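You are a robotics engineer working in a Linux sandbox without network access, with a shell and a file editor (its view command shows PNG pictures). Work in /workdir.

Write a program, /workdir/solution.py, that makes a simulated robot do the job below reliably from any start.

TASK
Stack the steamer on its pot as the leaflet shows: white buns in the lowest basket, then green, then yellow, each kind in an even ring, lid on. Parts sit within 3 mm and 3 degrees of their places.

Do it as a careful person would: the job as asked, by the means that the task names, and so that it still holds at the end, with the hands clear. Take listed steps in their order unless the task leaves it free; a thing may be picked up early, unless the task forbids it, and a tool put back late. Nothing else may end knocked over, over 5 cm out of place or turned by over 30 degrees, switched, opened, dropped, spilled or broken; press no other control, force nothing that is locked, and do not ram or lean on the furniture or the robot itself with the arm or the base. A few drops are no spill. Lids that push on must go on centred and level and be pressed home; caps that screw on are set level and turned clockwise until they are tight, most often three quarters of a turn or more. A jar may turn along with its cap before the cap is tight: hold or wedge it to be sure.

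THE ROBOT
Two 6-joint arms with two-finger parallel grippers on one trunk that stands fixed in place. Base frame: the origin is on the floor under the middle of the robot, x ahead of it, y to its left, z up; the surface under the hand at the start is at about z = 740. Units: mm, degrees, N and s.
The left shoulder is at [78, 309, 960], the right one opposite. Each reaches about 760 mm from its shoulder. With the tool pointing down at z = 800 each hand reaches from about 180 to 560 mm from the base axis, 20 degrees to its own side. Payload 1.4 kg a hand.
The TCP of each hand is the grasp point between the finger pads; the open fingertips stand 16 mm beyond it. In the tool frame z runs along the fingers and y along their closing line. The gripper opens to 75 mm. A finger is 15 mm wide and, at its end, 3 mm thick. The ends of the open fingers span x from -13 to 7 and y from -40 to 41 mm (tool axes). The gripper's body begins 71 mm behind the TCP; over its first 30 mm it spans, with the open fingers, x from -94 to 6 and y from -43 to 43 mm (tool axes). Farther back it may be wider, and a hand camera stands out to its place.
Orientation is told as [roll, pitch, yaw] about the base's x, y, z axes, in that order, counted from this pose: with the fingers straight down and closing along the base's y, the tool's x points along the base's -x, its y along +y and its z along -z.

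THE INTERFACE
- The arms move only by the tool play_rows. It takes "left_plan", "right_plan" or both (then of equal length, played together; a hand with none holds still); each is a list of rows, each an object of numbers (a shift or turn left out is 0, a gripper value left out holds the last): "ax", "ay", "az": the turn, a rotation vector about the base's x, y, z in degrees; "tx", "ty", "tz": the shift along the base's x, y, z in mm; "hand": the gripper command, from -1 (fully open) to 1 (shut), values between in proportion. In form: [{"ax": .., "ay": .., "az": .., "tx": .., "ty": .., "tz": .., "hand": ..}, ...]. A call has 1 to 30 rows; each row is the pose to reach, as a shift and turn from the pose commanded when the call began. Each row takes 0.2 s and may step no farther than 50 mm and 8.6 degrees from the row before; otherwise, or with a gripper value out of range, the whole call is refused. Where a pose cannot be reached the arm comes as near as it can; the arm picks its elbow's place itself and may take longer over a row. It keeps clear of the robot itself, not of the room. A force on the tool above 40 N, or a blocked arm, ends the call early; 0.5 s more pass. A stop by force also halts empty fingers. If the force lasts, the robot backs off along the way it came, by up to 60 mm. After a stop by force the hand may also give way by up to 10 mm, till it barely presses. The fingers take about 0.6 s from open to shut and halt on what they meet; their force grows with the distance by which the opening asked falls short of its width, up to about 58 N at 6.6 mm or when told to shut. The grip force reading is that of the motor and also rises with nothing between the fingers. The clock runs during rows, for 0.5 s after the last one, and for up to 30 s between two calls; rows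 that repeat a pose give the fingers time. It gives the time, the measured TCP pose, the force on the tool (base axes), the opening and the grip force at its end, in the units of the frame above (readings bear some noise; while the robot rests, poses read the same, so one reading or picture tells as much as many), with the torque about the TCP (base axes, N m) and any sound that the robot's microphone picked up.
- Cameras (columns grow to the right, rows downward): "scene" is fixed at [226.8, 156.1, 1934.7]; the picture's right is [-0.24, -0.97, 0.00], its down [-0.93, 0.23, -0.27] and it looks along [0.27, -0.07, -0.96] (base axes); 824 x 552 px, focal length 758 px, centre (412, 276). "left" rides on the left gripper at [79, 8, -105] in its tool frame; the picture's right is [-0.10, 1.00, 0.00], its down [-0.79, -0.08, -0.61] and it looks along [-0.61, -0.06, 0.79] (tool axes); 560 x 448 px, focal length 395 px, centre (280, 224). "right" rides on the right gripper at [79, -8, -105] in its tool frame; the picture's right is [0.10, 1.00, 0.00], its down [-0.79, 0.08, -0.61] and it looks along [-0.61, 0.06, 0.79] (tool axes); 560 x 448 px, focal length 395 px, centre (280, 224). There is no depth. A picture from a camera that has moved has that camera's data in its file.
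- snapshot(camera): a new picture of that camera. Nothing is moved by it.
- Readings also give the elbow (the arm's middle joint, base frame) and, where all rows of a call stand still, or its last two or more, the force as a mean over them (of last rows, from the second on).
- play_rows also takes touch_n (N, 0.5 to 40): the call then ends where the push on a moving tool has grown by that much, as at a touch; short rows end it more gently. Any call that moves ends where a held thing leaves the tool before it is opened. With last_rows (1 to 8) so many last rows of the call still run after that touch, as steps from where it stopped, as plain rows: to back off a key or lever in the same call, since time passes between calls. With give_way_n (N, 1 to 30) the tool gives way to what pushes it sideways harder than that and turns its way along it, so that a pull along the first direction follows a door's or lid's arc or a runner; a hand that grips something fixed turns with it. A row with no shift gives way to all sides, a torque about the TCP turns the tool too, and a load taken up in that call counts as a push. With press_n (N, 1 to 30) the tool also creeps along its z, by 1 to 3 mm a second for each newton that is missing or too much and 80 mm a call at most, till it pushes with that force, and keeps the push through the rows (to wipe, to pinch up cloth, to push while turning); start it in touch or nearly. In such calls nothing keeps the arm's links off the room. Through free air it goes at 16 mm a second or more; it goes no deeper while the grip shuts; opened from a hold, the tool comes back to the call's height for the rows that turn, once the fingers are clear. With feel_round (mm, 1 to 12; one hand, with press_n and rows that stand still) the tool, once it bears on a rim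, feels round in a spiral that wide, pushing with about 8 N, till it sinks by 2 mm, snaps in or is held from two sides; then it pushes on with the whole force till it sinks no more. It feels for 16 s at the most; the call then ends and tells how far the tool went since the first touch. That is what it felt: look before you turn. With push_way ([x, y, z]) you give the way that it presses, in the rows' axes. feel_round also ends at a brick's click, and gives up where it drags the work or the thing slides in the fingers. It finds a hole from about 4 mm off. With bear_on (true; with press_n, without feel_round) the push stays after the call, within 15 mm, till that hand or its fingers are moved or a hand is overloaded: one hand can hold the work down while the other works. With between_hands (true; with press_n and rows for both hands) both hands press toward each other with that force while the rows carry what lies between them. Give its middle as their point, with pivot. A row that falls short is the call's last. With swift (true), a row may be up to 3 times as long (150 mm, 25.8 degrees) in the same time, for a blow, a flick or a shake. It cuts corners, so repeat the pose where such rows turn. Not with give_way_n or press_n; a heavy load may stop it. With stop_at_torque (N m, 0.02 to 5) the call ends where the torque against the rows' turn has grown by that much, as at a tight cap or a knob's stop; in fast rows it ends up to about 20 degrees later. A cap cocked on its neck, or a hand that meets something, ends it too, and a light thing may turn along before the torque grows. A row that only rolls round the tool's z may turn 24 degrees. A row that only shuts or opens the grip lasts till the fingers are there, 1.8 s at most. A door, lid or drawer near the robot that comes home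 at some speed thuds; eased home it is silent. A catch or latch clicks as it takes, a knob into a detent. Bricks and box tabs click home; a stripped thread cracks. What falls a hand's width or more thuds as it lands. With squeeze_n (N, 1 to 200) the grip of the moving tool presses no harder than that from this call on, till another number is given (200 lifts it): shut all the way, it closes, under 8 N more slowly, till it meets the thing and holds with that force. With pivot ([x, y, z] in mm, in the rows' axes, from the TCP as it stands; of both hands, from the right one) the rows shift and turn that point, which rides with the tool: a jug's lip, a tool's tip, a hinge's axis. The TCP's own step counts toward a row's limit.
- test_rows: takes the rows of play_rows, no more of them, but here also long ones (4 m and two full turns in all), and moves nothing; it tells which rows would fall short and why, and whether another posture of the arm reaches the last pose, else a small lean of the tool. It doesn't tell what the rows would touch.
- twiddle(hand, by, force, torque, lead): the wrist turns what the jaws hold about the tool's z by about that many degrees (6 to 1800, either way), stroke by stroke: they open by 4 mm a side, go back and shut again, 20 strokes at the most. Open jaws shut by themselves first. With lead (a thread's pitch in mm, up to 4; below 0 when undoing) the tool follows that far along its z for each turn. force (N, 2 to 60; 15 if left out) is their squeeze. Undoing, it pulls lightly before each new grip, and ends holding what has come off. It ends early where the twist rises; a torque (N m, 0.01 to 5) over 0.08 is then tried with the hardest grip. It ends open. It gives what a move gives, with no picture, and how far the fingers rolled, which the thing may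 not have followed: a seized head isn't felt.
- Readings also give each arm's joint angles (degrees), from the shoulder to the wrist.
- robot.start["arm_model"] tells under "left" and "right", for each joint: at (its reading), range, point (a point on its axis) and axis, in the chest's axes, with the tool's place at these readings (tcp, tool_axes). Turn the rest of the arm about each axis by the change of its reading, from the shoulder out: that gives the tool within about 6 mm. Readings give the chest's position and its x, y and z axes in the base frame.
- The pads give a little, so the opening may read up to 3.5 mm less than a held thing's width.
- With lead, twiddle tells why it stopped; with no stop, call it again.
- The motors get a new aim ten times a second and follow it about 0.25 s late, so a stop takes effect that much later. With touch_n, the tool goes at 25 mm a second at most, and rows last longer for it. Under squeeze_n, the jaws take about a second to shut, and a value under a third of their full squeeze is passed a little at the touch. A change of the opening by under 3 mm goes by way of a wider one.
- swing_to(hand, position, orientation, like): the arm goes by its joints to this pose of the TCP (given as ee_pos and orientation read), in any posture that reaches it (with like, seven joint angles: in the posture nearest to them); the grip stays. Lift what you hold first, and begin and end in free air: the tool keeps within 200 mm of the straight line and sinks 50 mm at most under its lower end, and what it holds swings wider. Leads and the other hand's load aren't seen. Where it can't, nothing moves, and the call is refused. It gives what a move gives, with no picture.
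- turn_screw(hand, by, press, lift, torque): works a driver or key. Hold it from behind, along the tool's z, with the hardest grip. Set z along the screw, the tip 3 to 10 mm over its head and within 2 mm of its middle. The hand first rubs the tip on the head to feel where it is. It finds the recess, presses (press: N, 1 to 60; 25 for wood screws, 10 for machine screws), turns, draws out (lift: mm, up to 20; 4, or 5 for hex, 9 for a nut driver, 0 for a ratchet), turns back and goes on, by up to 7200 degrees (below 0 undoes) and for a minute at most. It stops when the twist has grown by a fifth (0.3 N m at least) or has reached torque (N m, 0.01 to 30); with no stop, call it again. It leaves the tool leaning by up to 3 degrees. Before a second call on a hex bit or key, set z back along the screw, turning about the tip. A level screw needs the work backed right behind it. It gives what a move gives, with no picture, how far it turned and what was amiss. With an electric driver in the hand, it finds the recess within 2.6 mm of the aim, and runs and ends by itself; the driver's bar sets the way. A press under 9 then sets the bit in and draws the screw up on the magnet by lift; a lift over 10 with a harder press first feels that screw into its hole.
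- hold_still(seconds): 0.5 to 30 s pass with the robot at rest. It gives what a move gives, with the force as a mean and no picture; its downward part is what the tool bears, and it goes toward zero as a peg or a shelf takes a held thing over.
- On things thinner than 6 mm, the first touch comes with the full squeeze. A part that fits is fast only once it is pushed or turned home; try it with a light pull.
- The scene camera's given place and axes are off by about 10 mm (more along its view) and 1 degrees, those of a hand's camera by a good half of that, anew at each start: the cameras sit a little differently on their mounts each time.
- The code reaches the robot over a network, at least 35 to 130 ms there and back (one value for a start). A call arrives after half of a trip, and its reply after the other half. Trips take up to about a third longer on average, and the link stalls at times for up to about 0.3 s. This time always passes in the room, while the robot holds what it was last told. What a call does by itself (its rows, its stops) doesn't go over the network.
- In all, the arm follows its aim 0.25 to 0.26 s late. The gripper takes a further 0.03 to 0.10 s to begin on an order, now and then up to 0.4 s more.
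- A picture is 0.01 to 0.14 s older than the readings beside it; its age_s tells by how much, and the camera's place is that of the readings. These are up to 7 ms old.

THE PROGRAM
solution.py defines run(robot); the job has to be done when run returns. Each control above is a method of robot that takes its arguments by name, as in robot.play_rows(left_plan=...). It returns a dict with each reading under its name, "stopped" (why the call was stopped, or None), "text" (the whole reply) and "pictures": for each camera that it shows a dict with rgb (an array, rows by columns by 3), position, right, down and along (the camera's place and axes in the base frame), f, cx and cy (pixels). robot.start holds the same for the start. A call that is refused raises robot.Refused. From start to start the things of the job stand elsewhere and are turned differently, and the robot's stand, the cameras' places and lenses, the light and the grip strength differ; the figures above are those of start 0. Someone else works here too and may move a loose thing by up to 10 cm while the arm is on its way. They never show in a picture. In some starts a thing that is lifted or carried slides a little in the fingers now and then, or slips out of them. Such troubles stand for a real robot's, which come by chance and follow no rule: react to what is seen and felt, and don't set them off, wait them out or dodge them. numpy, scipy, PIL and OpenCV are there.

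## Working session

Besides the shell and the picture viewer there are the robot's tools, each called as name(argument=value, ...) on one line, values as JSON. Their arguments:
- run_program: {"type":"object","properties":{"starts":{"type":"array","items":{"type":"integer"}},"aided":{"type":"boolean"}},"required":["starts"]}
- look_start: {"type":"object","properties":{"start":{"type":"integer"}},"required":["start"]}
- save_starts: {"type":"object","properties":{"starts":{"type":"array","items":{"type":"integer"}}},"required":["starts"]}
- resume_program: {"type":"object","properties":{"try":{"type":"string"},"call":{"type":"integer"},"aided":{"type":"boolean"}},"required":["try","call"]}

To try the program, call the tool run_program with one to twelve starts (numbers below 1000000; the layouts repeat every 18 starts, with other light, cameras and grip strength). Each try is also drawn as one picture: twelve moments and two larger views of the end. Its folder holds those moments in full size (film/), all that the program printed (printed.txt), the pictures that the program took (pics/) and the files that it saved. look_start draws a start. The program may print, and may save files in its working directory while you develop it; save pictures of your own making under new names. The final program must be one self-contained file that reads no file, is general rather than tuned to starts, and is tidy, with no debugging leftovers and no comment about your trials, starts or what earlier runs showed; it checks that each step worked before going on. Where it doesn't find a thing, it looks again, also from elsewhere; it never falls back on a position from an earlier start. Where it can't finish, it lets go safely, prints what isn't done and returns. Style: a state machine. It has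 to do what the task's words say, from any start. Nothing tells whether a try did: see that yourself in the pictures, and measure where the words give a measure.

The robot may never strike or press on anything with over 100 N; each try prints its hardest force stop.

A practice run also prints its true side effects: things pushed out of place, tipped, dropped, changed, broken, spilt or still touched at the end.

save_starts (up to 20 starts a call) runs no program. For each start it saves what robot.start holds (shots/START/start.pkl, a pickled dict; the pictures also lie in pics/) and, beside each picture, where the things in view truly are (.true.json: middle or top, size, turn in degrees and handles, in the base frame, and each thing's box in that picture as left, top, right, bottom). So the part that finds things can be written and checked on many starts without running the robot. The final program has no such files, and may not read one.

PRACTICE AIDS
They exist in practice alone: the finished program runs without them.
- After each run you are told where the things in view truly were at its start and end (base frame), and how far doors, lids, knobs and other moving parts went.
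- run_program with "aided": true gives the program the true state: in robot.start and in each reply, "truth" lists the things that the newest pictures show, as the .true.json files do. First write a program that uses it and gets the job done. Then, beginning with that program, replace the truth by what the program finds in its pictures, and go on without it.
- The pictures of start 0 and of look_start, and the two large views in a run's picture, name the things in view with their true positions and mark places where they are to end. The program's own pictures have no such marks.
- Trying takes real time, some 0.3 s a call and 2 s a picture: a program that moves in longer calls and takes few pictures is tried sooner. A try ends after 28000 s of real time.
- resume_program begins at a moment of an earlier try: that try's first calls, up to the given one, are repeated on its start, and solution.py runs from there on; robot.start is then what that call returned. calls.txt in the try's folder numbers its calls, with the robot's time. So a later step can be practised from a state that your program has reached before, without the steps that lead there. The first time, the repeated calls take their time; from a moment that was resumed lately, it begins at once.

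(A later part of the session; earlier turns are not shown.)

View /workdir/dev/leaf0.png

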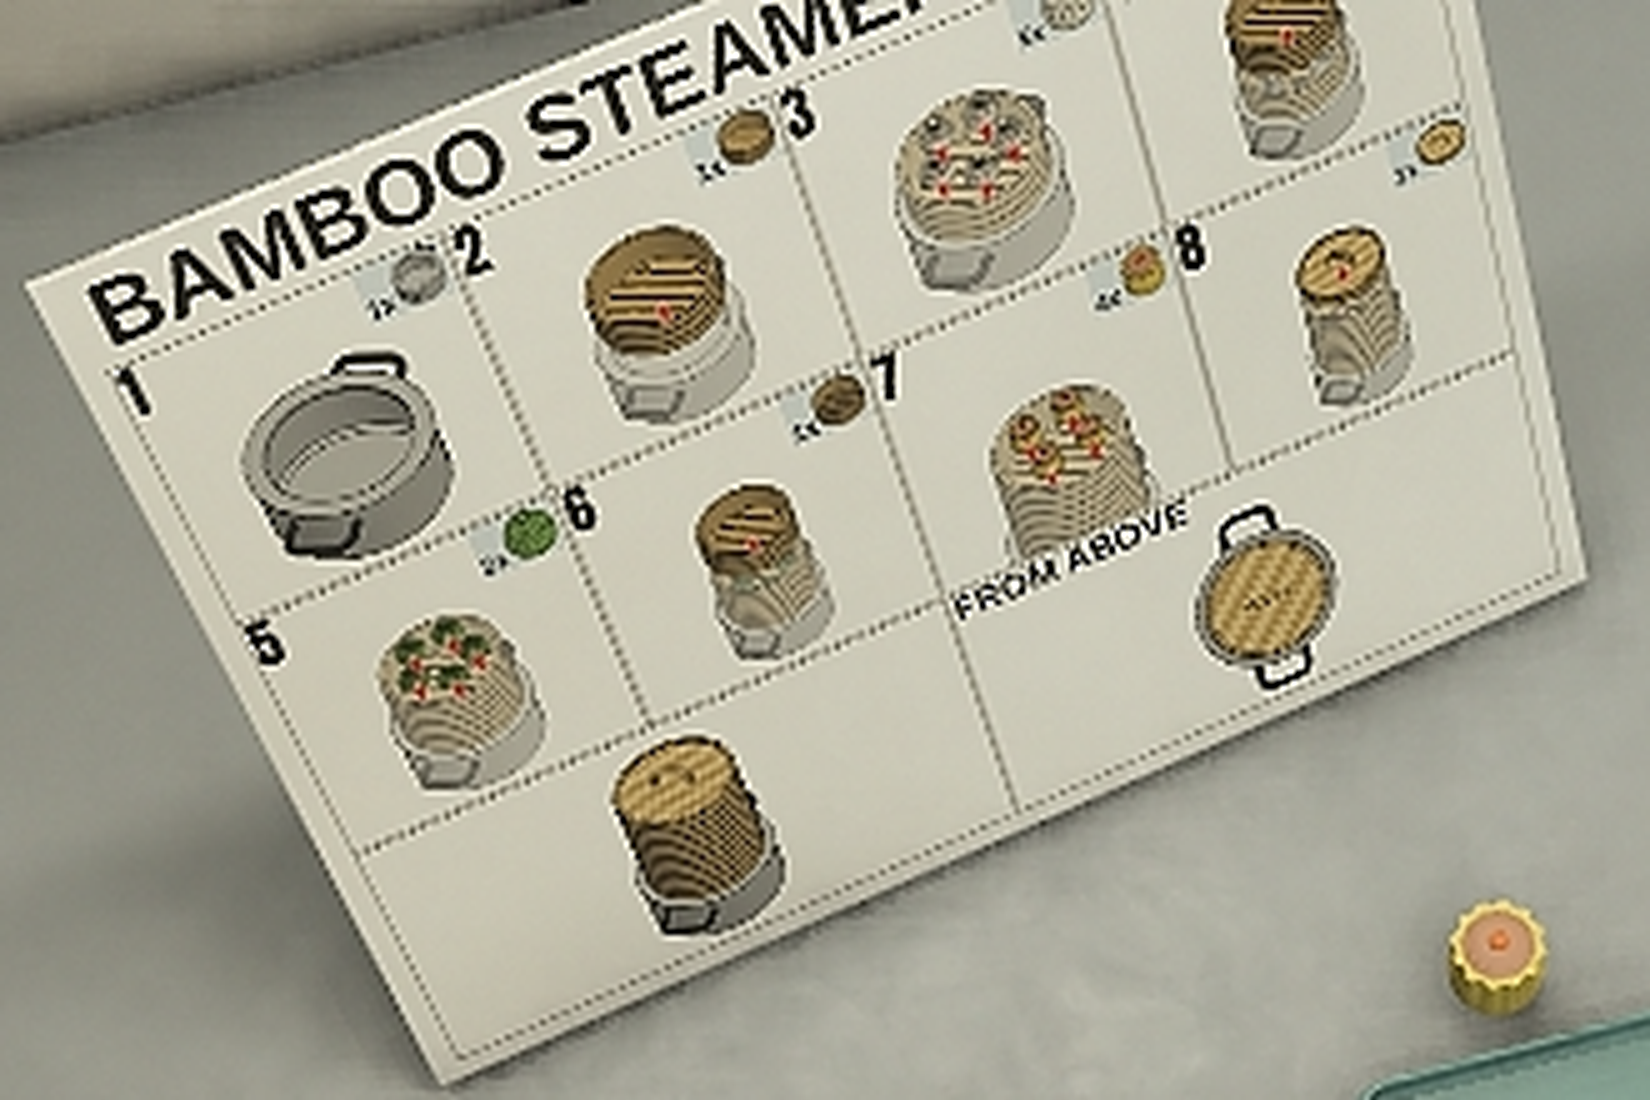

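View /workdir/dev/all0.png

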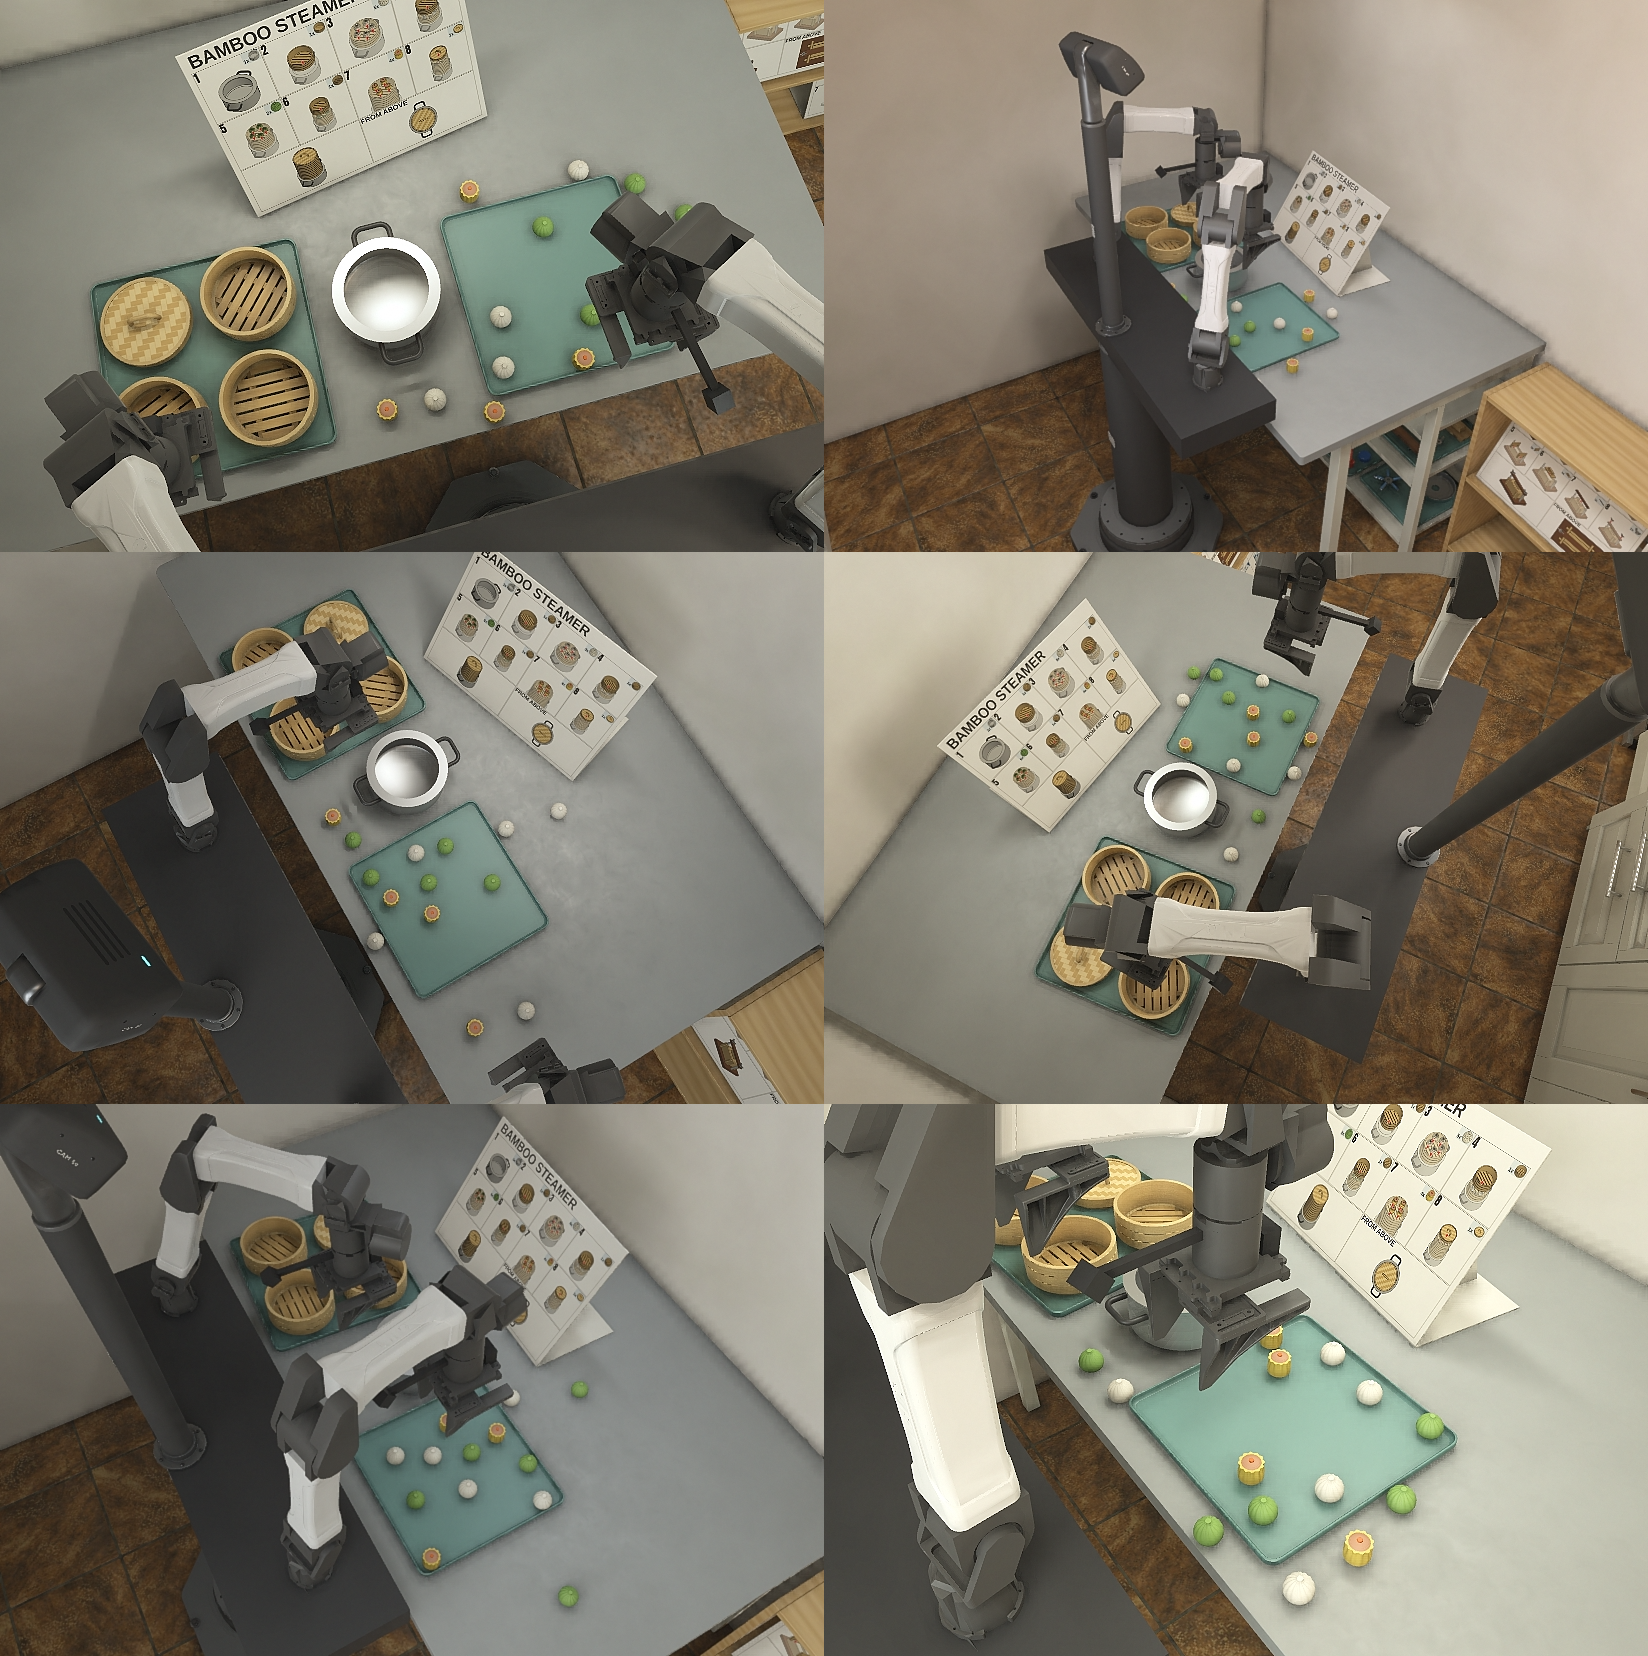

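View /workdir/dev/all1.png

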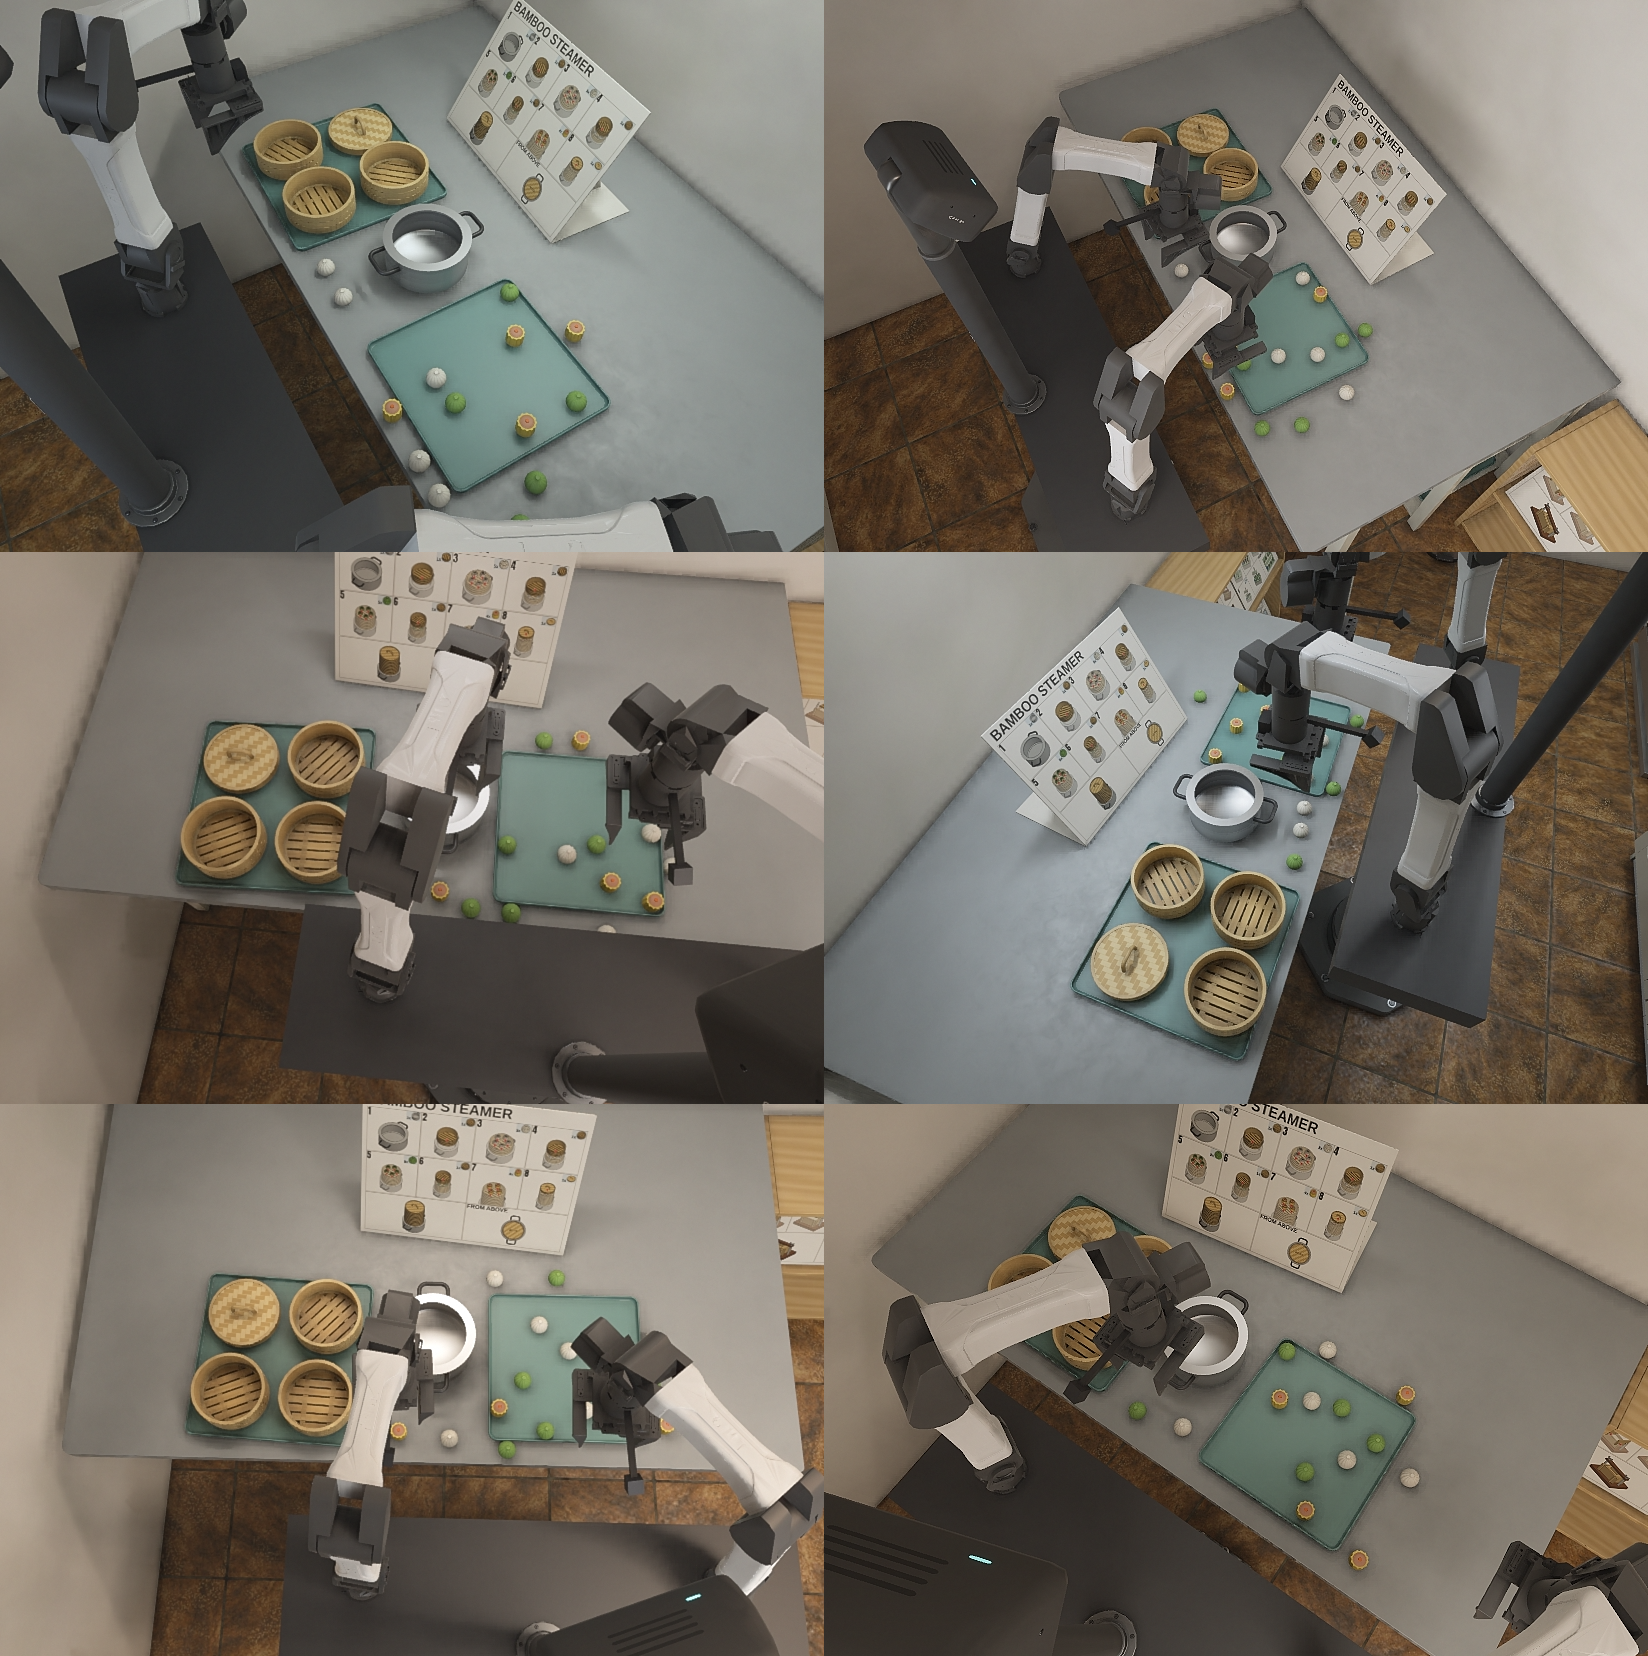

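View /workdir/dev/all2.png

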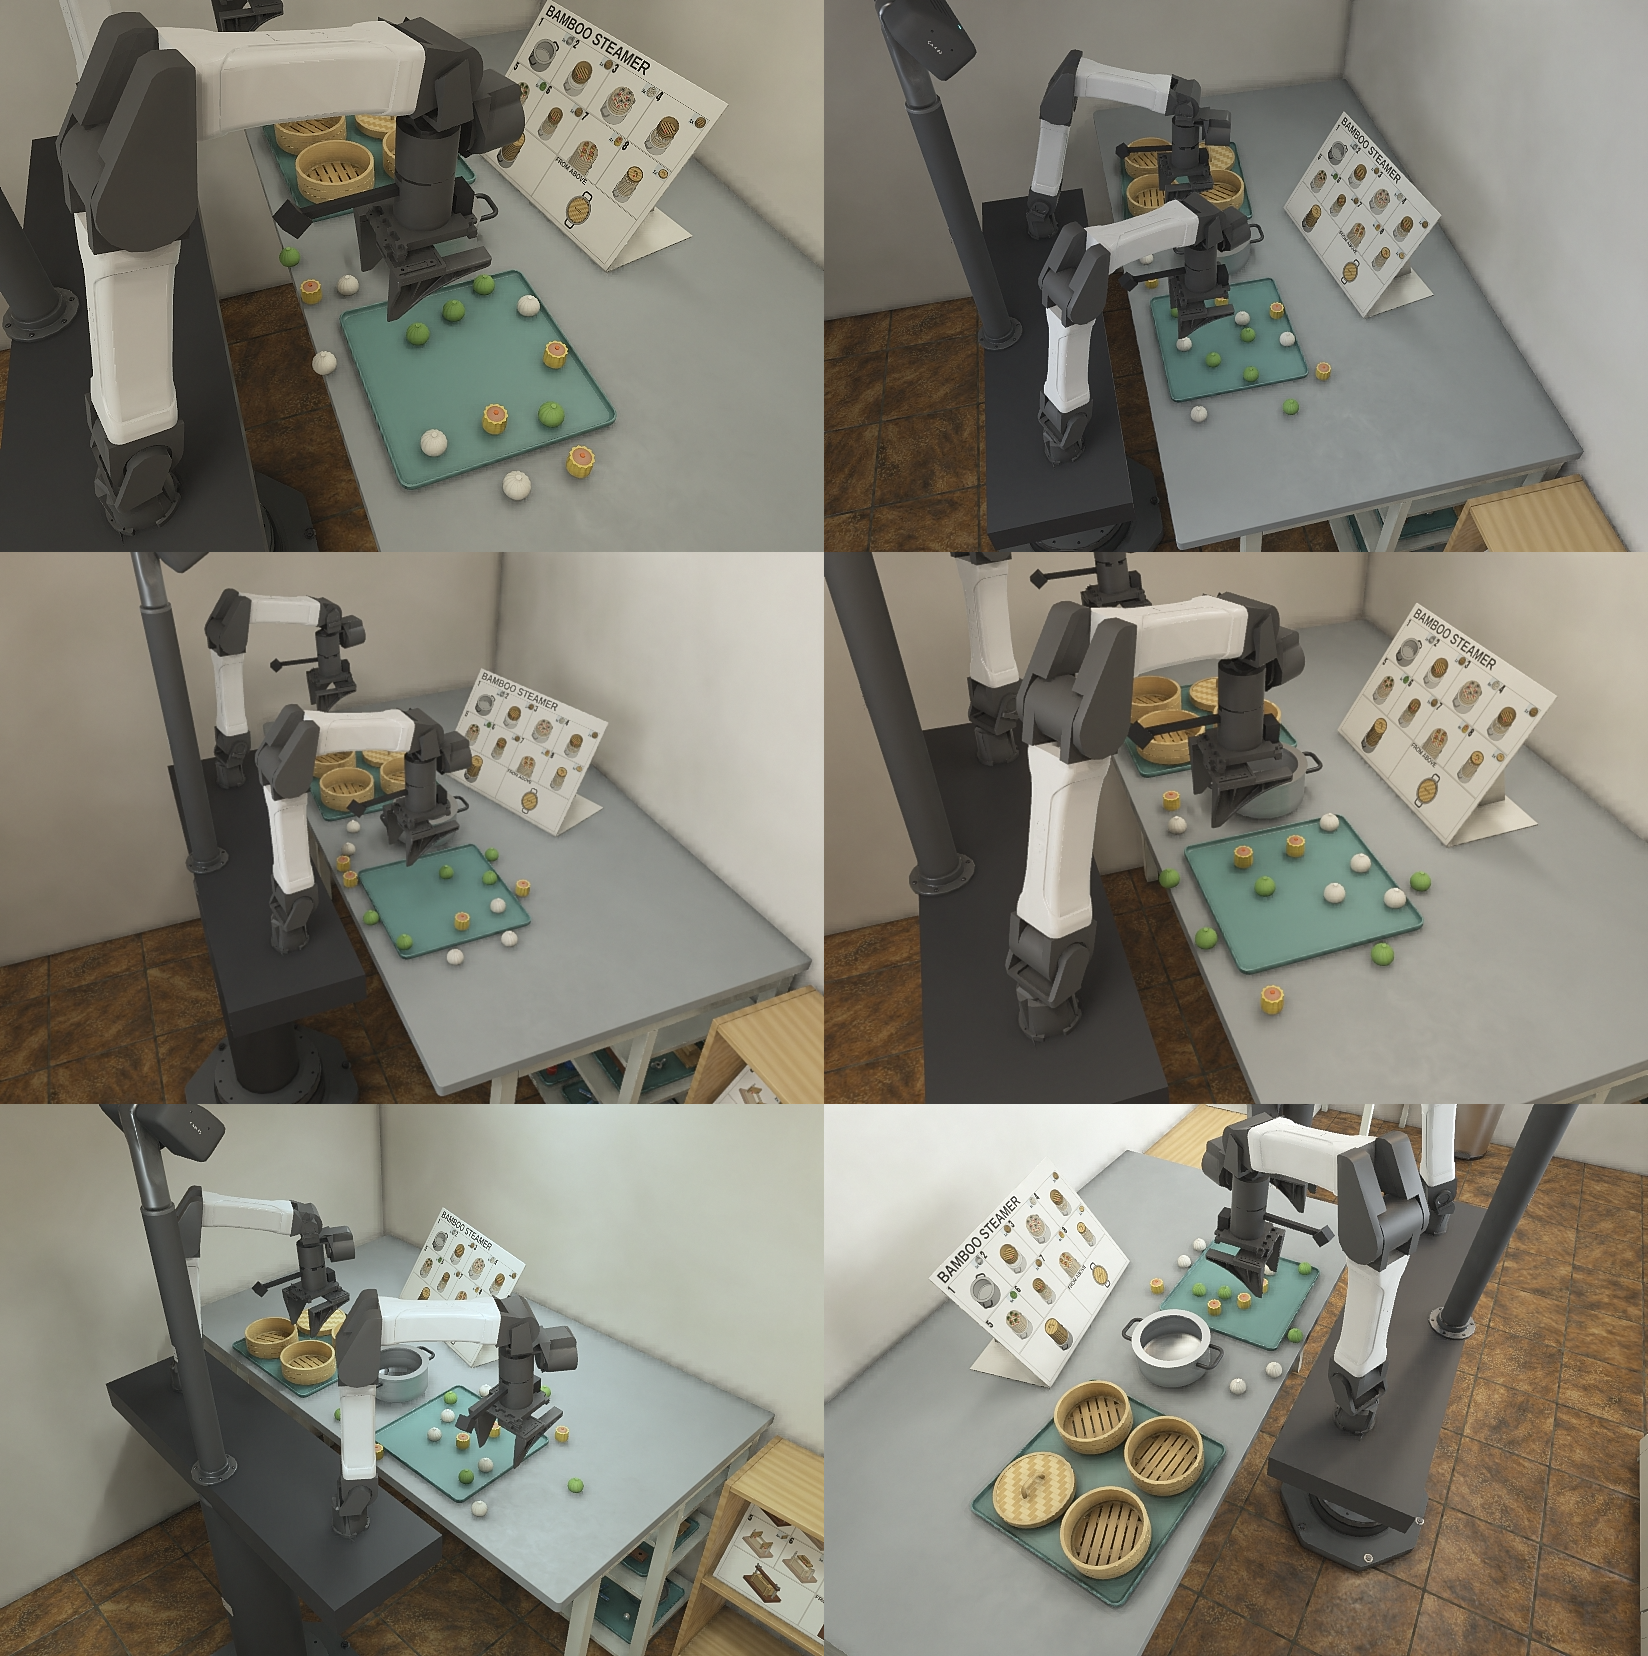

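```bash
cd /workdir; python3 -c "
import json,collections,pickle
import numpy as np
for i in range(18):
    th={}
    for c in ['scene','left','right']:
        for t in json.load(open(f'shots/{i}/pics/000_{c}.true.json'))['things']:
            th[(t['name'],tuple(t['centre']))]=t
    s=pickle.load(open(f'shots/{i}/start.pkl','rb'))
    B=np.array([k[1] for k in th if 'bun' in k[0] or 'dump' in k[0]])
    d=np.linalg.norm(B[:,None,:2]-B[None,:,:2],axis=2)+np.eye(len(B))*1e3
    print(i,'x',B[:,0].min(),B[:,0].max(),'y',B[:,1].min(),B[:,1].max(),'mind',d.min().round(), s['left_ee_pos'],s['right_ee_pos'],s['right_orientation'],[s['pictures'][c]['f'] for c in ['scene','left','right']], s['pictures']['scene']['position'])
"
```

```text
0 x 343.0 652.0 y -358.0 184.0 mind 74.0 [278.0, 437.9, 981.1] [302.2, -143.2, 981.9] [0.5, -0.1, 0.1] [758.3, 394.7, 394.7] [ 226.8  156.1 1934.7]
1 x 254.0 558.0 y -261.0 49.0 mind 64.0 [279.7, 183.1, 1022.7] [265.2, -69.3, 1007.6] [0.2, -0.4, 0.1] [758.3, 394.7, 394.7] [ -589.6 -1470.5  2056.3]
2 x 254.0 711.0 y -287.0 173.0 mind 59.0 [337.8, 319.9, 983.1] [305.4, -382.0, 978.9] [-0.6, 0.4, -0.2] [758.3, 394.7, 394.7] [ 194.8 -191.8 2239.5]
3 x 256.0 602.0 y -301.0 151.0 mind 59.0 [300.6, 395.6, 980.4] [307.1, -247.9, 983.2] [0.1, 0.0, 0.0] [474.6, 394.7, 394.7] [ 189.8  394.8 1795.7]
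4 x 251.0 681.0 y -514.0 -141.0 mind 62.0 [271.5, 35.2, 1007.7] [316.5, -234.7, 1029.9] [0.4, 0.2, 0.0] [758.3, 394.7, 394.7] [  -5.  -731.6 2018.4]
5 x 297.0 603.0 y -410.0 20.0 mind 57.0 [271.1, 28.1, 984.0] [302.6, -253.2, 983.4] [0.4, -0.1, 0.0] [758.3, 394.7, 394.7] [  34.1 -686.1 1446.9]
6 x 300.0 652.0 y -254.0 315.0 mind 54.0 [226.0, 499.5, 982.7] [287.4, -418.6, 979.9] [-0.5, 0.4, -0.1] [661.5, 394.7, 394.7] [ 106.  -445.1 1716.5]
7 x 344.0 701.0 y -283.0 191.0 mind 61.0 [312.7, 121.2, 982.9] [291.9, -162.2, 1019.3] [0.3, 0.0, 0.0] [758.3, 394.7, 394.7] [  52.  -734.9 2306.5]
8 x 182.0 552.0 y -188.0 223.0 mind 58.0 [329.4, 218.2, 983.8] [268.0, -45.4, 984.0] [0.2, 0.3, 0.2] [608.6, 394.7, 394.7] [ -61.6  226.4 1792.7]
9 x 251.0 650.0 y -310.0 209.0 mind 60.0 [295.7, 153.5, 983.4] [309.1, -127.8, 982.7] [-0.2, 0.0, 0.1] [510.4, 394.7, 394.7] [ 237.7  720.9 1651.1]
10 x 305.0 660.0 y -258.0 251.0 mind 78.0 [306.2, 248.7, 982.8] [265.9, -68.8, 1023.9] [0.6, -0.6, 0.1] [758.3, 394.7, 394.7] [  34.1  208.3 2170.5]
11 x 286.0 596.0 y -262.0 223.0 mind 58.0 [286.7, 171.7, 1004.6] [277.4, -441.3, 981.1] [-0.9, -0.2, -0.1] [622.8, 394.7, 394.7] [  92.3 -150.2 1872.5]
12 x 282.0 598.0 y -359.0 123.0 mind 58.0 [270.4, 449.7, 980.2] [338.0, -203.9, 982.9] [0.3, 0.1, 0.1] [654.6, 394.7, 394.7] [ 211.  -670.5 1472.8]
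13 x 287.0 551.0 y -239.0 262.0 mind 50.0 [338.5, 202.8, 983.1] [300.6, -143.8, 982.9] [0.4, 0.1, 0.2] [758.3, 394.7, 394.7] [  176.6 -1083.4  2056.2]
14 x 251.0 592.0 y -356.0 148.0 mind 60.0 [308.0, 377.7, 980.5] [293.1, -264.9, 983.1] [0.2, -0.1, -0.1] [758.3, 394.7, 394.7] [ -107.9 -1344.7  1850.5]
15 x 282.0 663.0 y -254.0 211.0 mind 67.0 [274.4, 450.1, 982.2] [311.2, -119.0, 982.7] [0.3, 0.2, 0.0] [758.3, 394.7, 394.7] [  68.4 -904.4 1562.5]
16 x 328.0 751.0 y -452.0 83.0 mind 57.0 [295.1, 158.1, 983.0] [263.1, -460.8, 1020.3] [-1.2, -0.2, -0.3] [758.3, 394.7, 394.7] [ -492.  -1097.8  1871.4]
17 x 250.0 611.0 y -205.0 251.0 mind 57.0 [288.5, 168.4, 983.3] [314.8, -109.6, 982.0] [0.0, 0.3, 0.1] [510.3, 394.7, 394.7] [  34.5  834.3 1598.6]
```

look_start(start=6)

```text
t: 0.0
left_ee_pos: [226.0, 499.5, 982.7]
left_orientation: [1.1, -0.1, 0.1]
left_wrist_force: [0.7, 0.8, -0.8]
left_moment: [0.03, 0.01, -0.04]
left_gripper_width: 75.1
left_gripper_force: 0.1
left_joint angles: [-43.1, 3.0, 0.0, 100.9, 75.3, 90.7, -43.0]
left_elbow: [83.7, 321.8, 1224.9]
right_ee_pos: [287.4, -418.6, 979.9]
right_orientation: [-0.5, 0.4, -0.1]
right_wrist_force: [0.0, 0.6, -0.3]
right_moment: [-0.02, 0.02, -0.02]
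right_gripper_width: 74.5
right_gripper_force: 0.2
right_joint angles: [-23.2, 5.4, 0.0, 99.0, 75.7, 90.7, -23.2]
right_elbow: [99.9, -316.3, 1224.2]
chest position: [0.0, 0.0, 960.0]
chest axes: [[1.0, 0.0, 0.0], [0.0, 1.0, 0.0], [0.0, 0.0, 1.0]]
pictures: runs/002_start6/pics/000_scene.png, runs/002_start6/pics/000_right.png, runs/002_start6/pics/000_left.png
```

View /workdir/runs/002_start6/pics/000_scene.png

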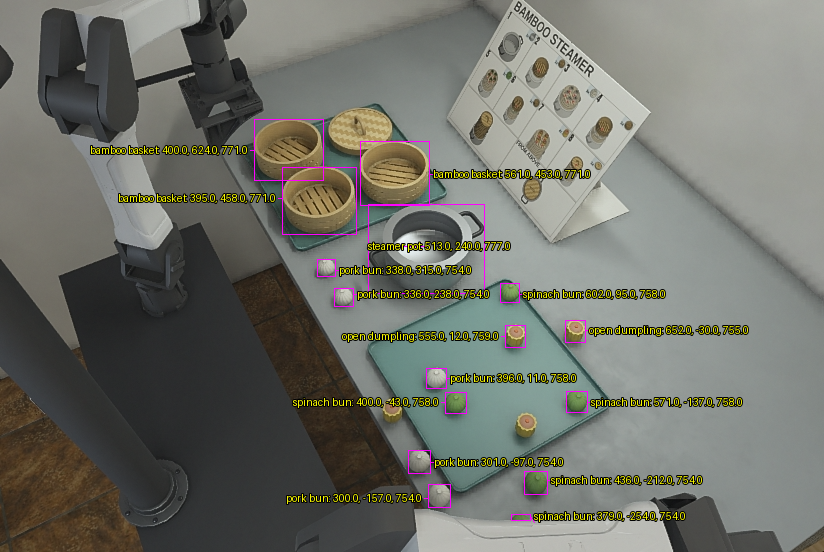

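```bash
cd /workdir; cat > dev/kin.py <<'EOF'
import numpy as np, pickle
from scipy.spatial.transform import Rotation as Rot
from scipy.optimize import least_squares
R0=np.diag([-1.,1,-1])
class Arm:
    def __init__(s,m,chest=(0,0,960.)):
        idx=[0,1,3,4,5,6]
        s.at=np.array(m['at'])[idx]; s.ax=np.array(m['axis'])[idx]; s.ax/=np.linalg.norm(s.ax,axis=1)[:,None]
        s.pt=np.array(m['point'])[idx]+chest; s.rng=np.array(m['range'])[idx]
        s.tcp=np.array(m['tcp'])+chest; s.R=Rot.from_matrix(np.array(m['tool_axes']).T).as_matrix()
    def fk(s,q,full=False):
        R=np.eye(3);t=np.zeros(3);P=[];A=[]
        for i in range(6):
            P.append(R@s.pt[i]+t);A.append(R@s.ax[i])
            Ri=Rot.from_rotvec(s.ax[i]*np.radians(q[i]-s.at[i])).as_matrix()
            t=t+R@(s.pt[i]-Ri@s.pt[i]);R=R@Ri
        if full: return R@s.tcp+t,R@s.R,np.array(P),np.array(A)
        return R@s.tcp+t,R@s.R
    def ik(s,p,R,q0=None,it=60):
        q=np.array(s.at if q0 is None else q0,float)
        for k in range(it):
            pp,RR,P,A=s.fk(q,True)
            e=np.r_[p-pp,200*Rot.from_matrix(R@RR.T).as_rotvec()]
            if np.linalg.norm(e)<0.2: break
            J=np.vstack([np.cross(A,pp-P).T,200*A.T])
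            dq=np.linalg.solve(J.T@J+25*np.eye(6),J.T@e)
            dq=np.degrees(dq); dq*=min(1,20/np.abs(dq).max())
            q=np.clip(q+dq,s.rng[:,0],s.rng[:,1])
        return q,np.linalg.norm(e)
def ori(yaw,pitch,roll=0):
    return Rot.from_euler('z',yaw,degrees=True).as_matrix()@Rot.from_euler('y',-pitch,degrees=True).as_matrix()@Rot.from_euler('x',roll,degrees=True).as_matrix()@R0
if __name__=='__main__':
    s=pickle.load(open('shots/0/start.pkl','rb'))
    L=Arm(s['arm_model']['left'])
    q=np.array([0,0,90,0,90,0.]);print(np.round(L.fk(q,True)[2],1),L.fk(q))
    for z in [755,830,880,930,980,1020,1060,1100]:
        out=[]
        for pitch in [0,10,20,30,40,50]:
            ok=[];q=None
            for r in range(100,800,10):
                q,e=L.ik(np.array([60+r,300,z]),ori(0,pitch),None)
                if e<1: ok.append(r)
            out.append((pitch,min(ok),max(ok)) if ok else (pitch,None))
        print(z,out)
EOF
python3 dev/kin.py
```

```text
[[  60.   300.   919.1]
 [  80.   300.   960. ]
 [  80.   300.  1224. ]
 [ 324.9  300.  1284. ]
 [ 399.   300.  1323.5]
 [ 434.3  300.  1284.1]] (array([ 565.25287324,  299.97814863, 1240.04359105]), array([[ 4.15547713e-06,  2.09899000e-05,  1.00000000e+00],
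       [ 1.69181722e-05,  1.00000000e+00, -2.09899703e-05],
       [-1.00000000e+00,  1.69182594e-05,  4.15512202e-06]]))
755 [(0, 100, 490), (10, 100, 530), (20, 140, 570), (30, 190, 610), (40, 230, 650), (50, 260, 690)]
830 [(0, 100, 480), (10, 100, 520), (20, 100, 560), (30, 100, 610), (40, 120, 650), (50, 240, 690)]
880 [(0, 100, 460), (10, 100, 500), (20, 100, 550), (30, 100, 590), (40, 100, 640), (50, 150, 680)]
930 [(0, 100, 430), (10, 100, 480), (20, 100, 530), (30, 100, 570), (40, 100, 620), (50, 120, 660)]
980 [(0, 100, 380), (10, 100, 450), (20, 100, 500), (30, 100, 550), (40, 100, 600), (50, 100, 640)]
1020 [(0, 140, 310), (10, 100, 410), (20, 100, 470), (30, 100, 530), (40, 100, 580), (50, 100, 630)]
1060 [(0, None), (10, 170, 330), (20, 120, 430), (30, 100, 500), (40, 100, 550), (50, 100, 600)]
1100 [(0, None), (10, None), (20, 190, 360), (30, 120, 460), (40, 100, 520), (50, 100, 570)]
```

```bash
cd /workdir; cat > dev/xlib.py <<'EOF'
import numpy as np, pickle, time
from scipy.spatial.transform import Rotation as Rot
R0=np.diag([-1.,1,-1])
def ori(yaw,pitch,roll=0):
    return Rot.from_euler('z',yaw,degrees=True).as_matrix()@Rot.from_euler('y',-pitch,degrees=True).as_matrix()@Rot.from_euler('x',roll,degrees=True).as_matrix()@R0
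class X:
    def __init__(s,robot):
        s.r=robot; s.last=robot.start; s.log=[]; s.cmd={}
        for h in ('left','right'): s.cmd[h]=s.pose(h)
    def pose(s,h):
        return np.array(s.last[h+'_ee_pos']),Rot.from_euler('xyz',s.last[h+'_orientation'],degrees=True).as_matrix()@R0
    def rec(s,tag,out):
        s.log.append((tag,out,{h:s.cmd[h] for h in s.cmd}))
    def play(s,h,rows,tag='',**kw):
        out=s.r.play_rows(**{h+'_plan':rows},**kw); s.last=out
        r=rows[-1]; p,R=s.cmd[h]
        s.cmd[h]=(p+[r.get('tx',0),r.get('ty',0),r.get('tz',0)],Rot.from_rotvec([r.get('ax',0),r.get('ay',0),r.get('az',0)],degrees=True).as_matrix()@R)
        s.rec(tag or 'play',out)
        if out['stopped']: print('STOPPED',out['stopped'])
        return out
    def go(s,h,p,R=None,hand=None,step=35,astep=7,hold=0,tag='',**kw):
        p0,R0_=s.cmd[h]
        if R is None: R=R0_
        d=np.array(p,float)-p0; w=Rot.from_matrix(R@R0_.T).as_rotvec(degrees=True)
        n=int(max(1,np.ceil(np.linalg.norm(d)/step),np.ceil(np.linalg.norm(w)/astep)))
        rows=[]
        for i in list(range(1,n+1))+[n]*hold:
            f=i/n; r=dict(zip(('tx','ty','tz','ax','ay','az'),map(float,np.r_[d*f,w*f])))
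            if hand is not None: r['hand']=hand
            rows.append(r)
        out=s.play(h,rows,tag,**kw)
        pm,Rm=s.pose(h)
        print(tag,h,'t',out['t'],'cmd',np.round(s.cmd[h][0],1),'err',np.round(pm-s.cmd[h][0],1),np.round(Rot.from_matrix(Rm@s.cmd[h][1].T).as_rotvec(degrees=True),1),'F',out[h+'_wrist_force'],'w',out[h+'_gripper_width'],out[h+'_gripper_force'],'pics',list(out.get('pictures',{}).keys()))
        return out
    def snap(s,c,tag=''):
        out=s.r.snapshot(camera=c); 
        s.rec('snap '+c+' '+tag,{**{k:v for k,v in s.last.items() if k not in('pictures','truth')},**out}); return out
    def save(s):
        def cl(o):
            o=dict(o)
            if 'pictures' in o: o['pictures']={c:dict(p) for c,p in o['pictures'].items()}
            return o
        pickle.dump([(t,cl(o),c) for t,o,c in s.log],open('log.pkl','wb'))
EOF
cat > dev/e1.py <<'EOF'
def run(robot):
    x=X(robot)
    try:
        print([a for a in dir(robot) if not a.startswith('_')])
        o=x.go('right',[300,-400,1000],ori(0,0))
        print(o['text']); print(o.keys())
        o=x.snap('left'); print(o['text']); print(o.keys())
        x.go('left',[500,250,1030],ori(0,30)); x.snap('left','leaf')
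        x.go('left',[640,230,960],ori(0,20)); x.snap('left','leaf')
        x.go('left',[640,120,960],ori(0,25)); x.snap('left','leaf')
        x.go('left',[640,120,900],ori(0,25)); x.snap('left','leaf')
        x.go('left',[640,230,900],ori(0,25)); x.snap('left','leaf')
        x.go('left',[480,150,920],ori(-20,0)); x.snap('left','pot')
        x.go('left',[480,150,880],ori(-20,25)); x.snap('left','pot')
        x.go('left',[400,350,900],ori(0,-10)); x.snap('left','basket')
        x.go('left',[400,350,850],ori(0,25)); x.snap('left','basket')
        x.go('left',[540,500,860],ori(20,15)); x.snap('left','lid')
        x.snap('scene')
    finally:
        x.save()
EOF
cat dev/xlib.py dev/e1.py > solution.py
```

```text
(no output)
```

run_program(starts=[0], aided=true)

```text
start 0: the program ran to its end; ended at 20 s after 23 calls; force stops 0; side effects: none; picture: runs/003_start0/film.png
truly, at the start (base frame, mm): steamer pot middle [513.0, 140.0, 777.0], turned -90.0 degrees; bamboo basket middle [406.0, 350.0, 771.0], turned -91.0 degrees; pork bun middle [643.0, -216.0, 754.0], turned -123.0 degrees; pork bun middle [343.0, 110.0, 754.0], turned 163.0 degrees; pork bun middle [439.0, -22.0, 758.0], turned 69.0 degrees; pork bun middle [407.0, -235.0, 758.0], turned -134.0 degrees; pork bun middle [362.0, -3.0, 758.0], turned -137.0 degrees; bamboo basket middle [408.0, 516.0, 771.0], turned -66.0 degrees; spinach bun middle [352.0, -319.0, 754.0], turned -174.0 degrees; spinach bun middle [596.0, -298.0, 754.0], turned -58.0 degrees; spinach bun middle [523.0, -358.0, 754.0], turned -78.0 degrees; spinach bun middle [405.0, -158.0, 758.0], turned -32.0 degrees; spinach bun middle [563.0, -130.0, 758.0], turned 91.0 degrees; bamboo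 basket middle [572.0, 347.0, 771.0], turned -41.0 degrees; open dumpling middle [652.0, -32.0, 755.0], turned 96.0 degrees; open dumpling middle [346.0, 184.0, 755.0], turned -29.0 degrees
truly, at the end (base frame, mm): steamer pot middle [513.0, 140.0, 777.0], turned -90.0 degrees; bamboo basket middle [406.0, 350.0, 771.0], turned -91.0 degrees; pork bun middle [643.0, -216.0, 754.0], turned -123.0 degrees; pork bun middle [343.0, 110.0, 754.0], turned 163.0 degrees; pork bun middle [439.0, -22.0, 758.0], turned 69.0 degrees; pork bun middle [407.0, -235.0, 758.0], turned -134.0 degrees; pork bun middle [362.0, -3.0, 758.0], turned -137.0 degrees; bamboo basket middle [408.0, 516.0, 771.0], turned -66.0 degrees; spinach bun middle [352.0, -319.0, 754.0], turned -174.0 degrees; spinach bun middle [596.0, -298.0, 754.0], turned -58.0 degrees; spinach bun middle [523.0, -358.0, 754.0], turned -78.0 degrees; spinach bun middle [405.0, -158.0, 758.0], turned -32.0 degrees; spinach bun middle [563.0, -130.0, 758.0], turned 91.0 degrees; bamboo basket middle [572.0, 347.0, 771.0], turned -41.0 degrees; open dumpling middle [652.0, -32.0, 755.0], turned 96.0 degrees; open dumpling middle [346.0, 184.0, 755.0], turned -29.0 degrees
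t 2.3 cmd [ 300. -400. 1000.] err [-2.5 -2.4  0.2] [-0.6 -0.1  0.3] F [1.3, 0.0, 0.4] w 75.1 0.0 pics []
t: 2.3
left_ee_pos: [278.2, 437.8, 981.1]
left_orientation: [0.8, 0.0, 0.1]
left_wrist_force: [-0.1, 0.3, 0.1]
left_moment: [0.04, -0.01, -0.03]
left_gripper_width: 75.1
left_gripper_force: 0.1
left_joint angles: [-27.3, 4.9, 0.0, 99.3, 75.5, 90.7, -27.2]
left_elbow: [98.0, 318.1, 1222.6]
right_ee_pos: [297.5, -402.4, 1000.2]
right_orientation: [-0.6, -0.1, 0.3]
right_wrist_force: [1.3, 0.0, 0.4]
right_moment: [-0.02, 0.01, 0.02]
right_gripper_width: 75.1
right_gripper_force: 0.0
right_joint angles: [-19.6, 5.8, 0.0, 93.9, 80.0, 90.6, -19.9]
right_elbow: [101.6, -317.0, 1223.5]
right joints allow a turn about the tool's z of: [140.0, -100.0]
chest position: [-0.1, -0.1, 960.0]
chest axes: [[1.0, 0.0, 0.0], [0.0, 1.0, 0.0], [0.0, 0.0, 1.0]]
dict_keys(['stopped', 'text', 't', 'left_ee_pos', 'left_orientation', 'left_wrist_force', 'left_moment', 'left_gripper_width', 'left_gripper_force', 'left_joint angles', 'left_elbow', 'right_ee_pos', 'right_orientation', 'right_wrist_force', 'right_moment', 'right_gripper_width', 'right_gripper_force', 'right_joint angles', 'right_elbow', "right joints allow a turn about the tool's z of", 'chest position', 'chest axes', 'truth', 'pictures'])
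taken
dict_keys(['stopped', 'text', 'taken', 'truth', 'pictures'])
 left t 4.8 cmd [ 500.  250. 1030.] err [-3.8  0.8 -0.7] [ 0.1  0.2 -0.4] F [-6.7, 1.7, -3.8] w 75.1 0.1 pics []
 left t 6.2 cmd [640. 230. 960.] err [-63.    8.1  32.2] [-0.  -4.9 -0.2] F [-7.8, 1.5, -2.6] w 75.1 0.0 pics []
 left t 7.7 cmd [640. 120. 960.] err [-64.8  17.4  32.2] [-0.2 -4.6 -0.2] F [-4.1, 1.3, 0.0] w 75.1 0.0 pics []
 left t 8.8 cmd [640. 120. 900.] err [-64.6  19.   27.2] [ 0.1 -3.9 -0.1] F [13.4, -5.1, 2.4] w 75.1 0.1 pics []
 left t 10.4 cmd [640. 230. 900.] err [-65.4  18.8  27.6] [ 0.1 -3.8  0.2] F [1.4, -1.8, 0.7] w 75.1 0.0 pics []
 left t 12.5 cmd [480. 150. 920.] err [-63.8  19.7  29. ] [-1.3 -3.9  0.3] F [8.0, -3.5, 2.4] w 75.1 0.1 pics []
 left t 14.0 cmd [480. 150. 880.] err [-63.8  18.7  29.9] [-1.5 -3.9 -0. ] F [6.2, -1.7, 1.3] w 75.1 0.0 pics []
 left t 16.1 cmd [400. 350. 900.] err [-65.3  17.2  28. ] [-0.3 -4.5  0. ] F [-0.8, -1.1, -2.4] w 75.1 0.0 pics []
 left t 18.1 cmd [400. 350. 850.] err [-64.9  18.8  28.9] [ 0.  -4.1  0.3] F [2.8, 0.7, 0.5] w 75.1 0.0 pics []
 left t 20.1 cmd [540. 500. 860.] err [-66.2  17.9  31.4] [ 1.2 -4.5 -0.4] F [-9.1, -5.4, -0.9] w 75.1 0.0 pics []
```

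```bash
cd /workdir; ls -R runs/003_start0 | head -70; cat runs/003_start0/calls.txt | head -5; cat > dev/mont.py <<'EOF'
import sys
from PIL import Image, ImageDraw
def mont(files,out,cols=3,scale=1.0):
    ims=[Image.open(f).convert('RGB') if isinstance(f,str) else Image.fromarray(f) for f in files]
    w=int(max(i.width for i in ims)*scale);h=int(max(i.height for i in ims)*scale)
    W=Image.new('RGB',(w*cols,h*((len(ims)+cols-1)//cols)))
    for k,i in enumerate(ims):
        i=i.resize((int(i.width*scale),int(i.height*scale)),Image.LANCZOS)
        if isinstance(files[k],str): ImageDraw.Draw(i).text((3,3),files[k].split('/')[-1],fill=(255,0,0))
        W.paste(i,((k%cols)*w,(k//cols)*h))
    W.save(out)
if __name__=='__main__':
    mont(sys.argv[4:],sys.argv[1],int(sys.argv[2]),float(sys.argv[3]))
EOF
python3 dev/mont.py dev/m.png 3 1 $(ls runs/003_start0/pics/*left.png | tail -9)
```

```text
runs/003_start0:
calls.txt
film
film.png
log.pkl
pics
printed.txt
solution.py

runs/003_start0/film:
00_0s.png
01_0s.png
02_6s.png
03_6s.png
04_13s.png
05_13s.png
06_18s.png
07_18s.png
08_20s.png
09_20s.png
10_20s.png
11_20s.png

runs/003_start0/pics:
000_left.json
000_left.png
000_right.json
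000_right.png
000_scene.json
000_scene.png
002_left.json
002_left.png
004_left.json
004_left.png
007_left.json
007_left.png
009_left.json
009_left.png
011_left.json
011_left.png
013_left.json
013_left.png
016_left.json
016_left.png
018_left.json
018_left.png
020_left.json
020_left.png
023_left.json
023_left.png
025_left.json
025_left.png
026_scene.json
026_scene.png
1 2.3 s play_rows
2 2.4 s snapshot
3 4.8 s play_rows
4 4.9 s snapshot
5 6.2 s play_rows
```

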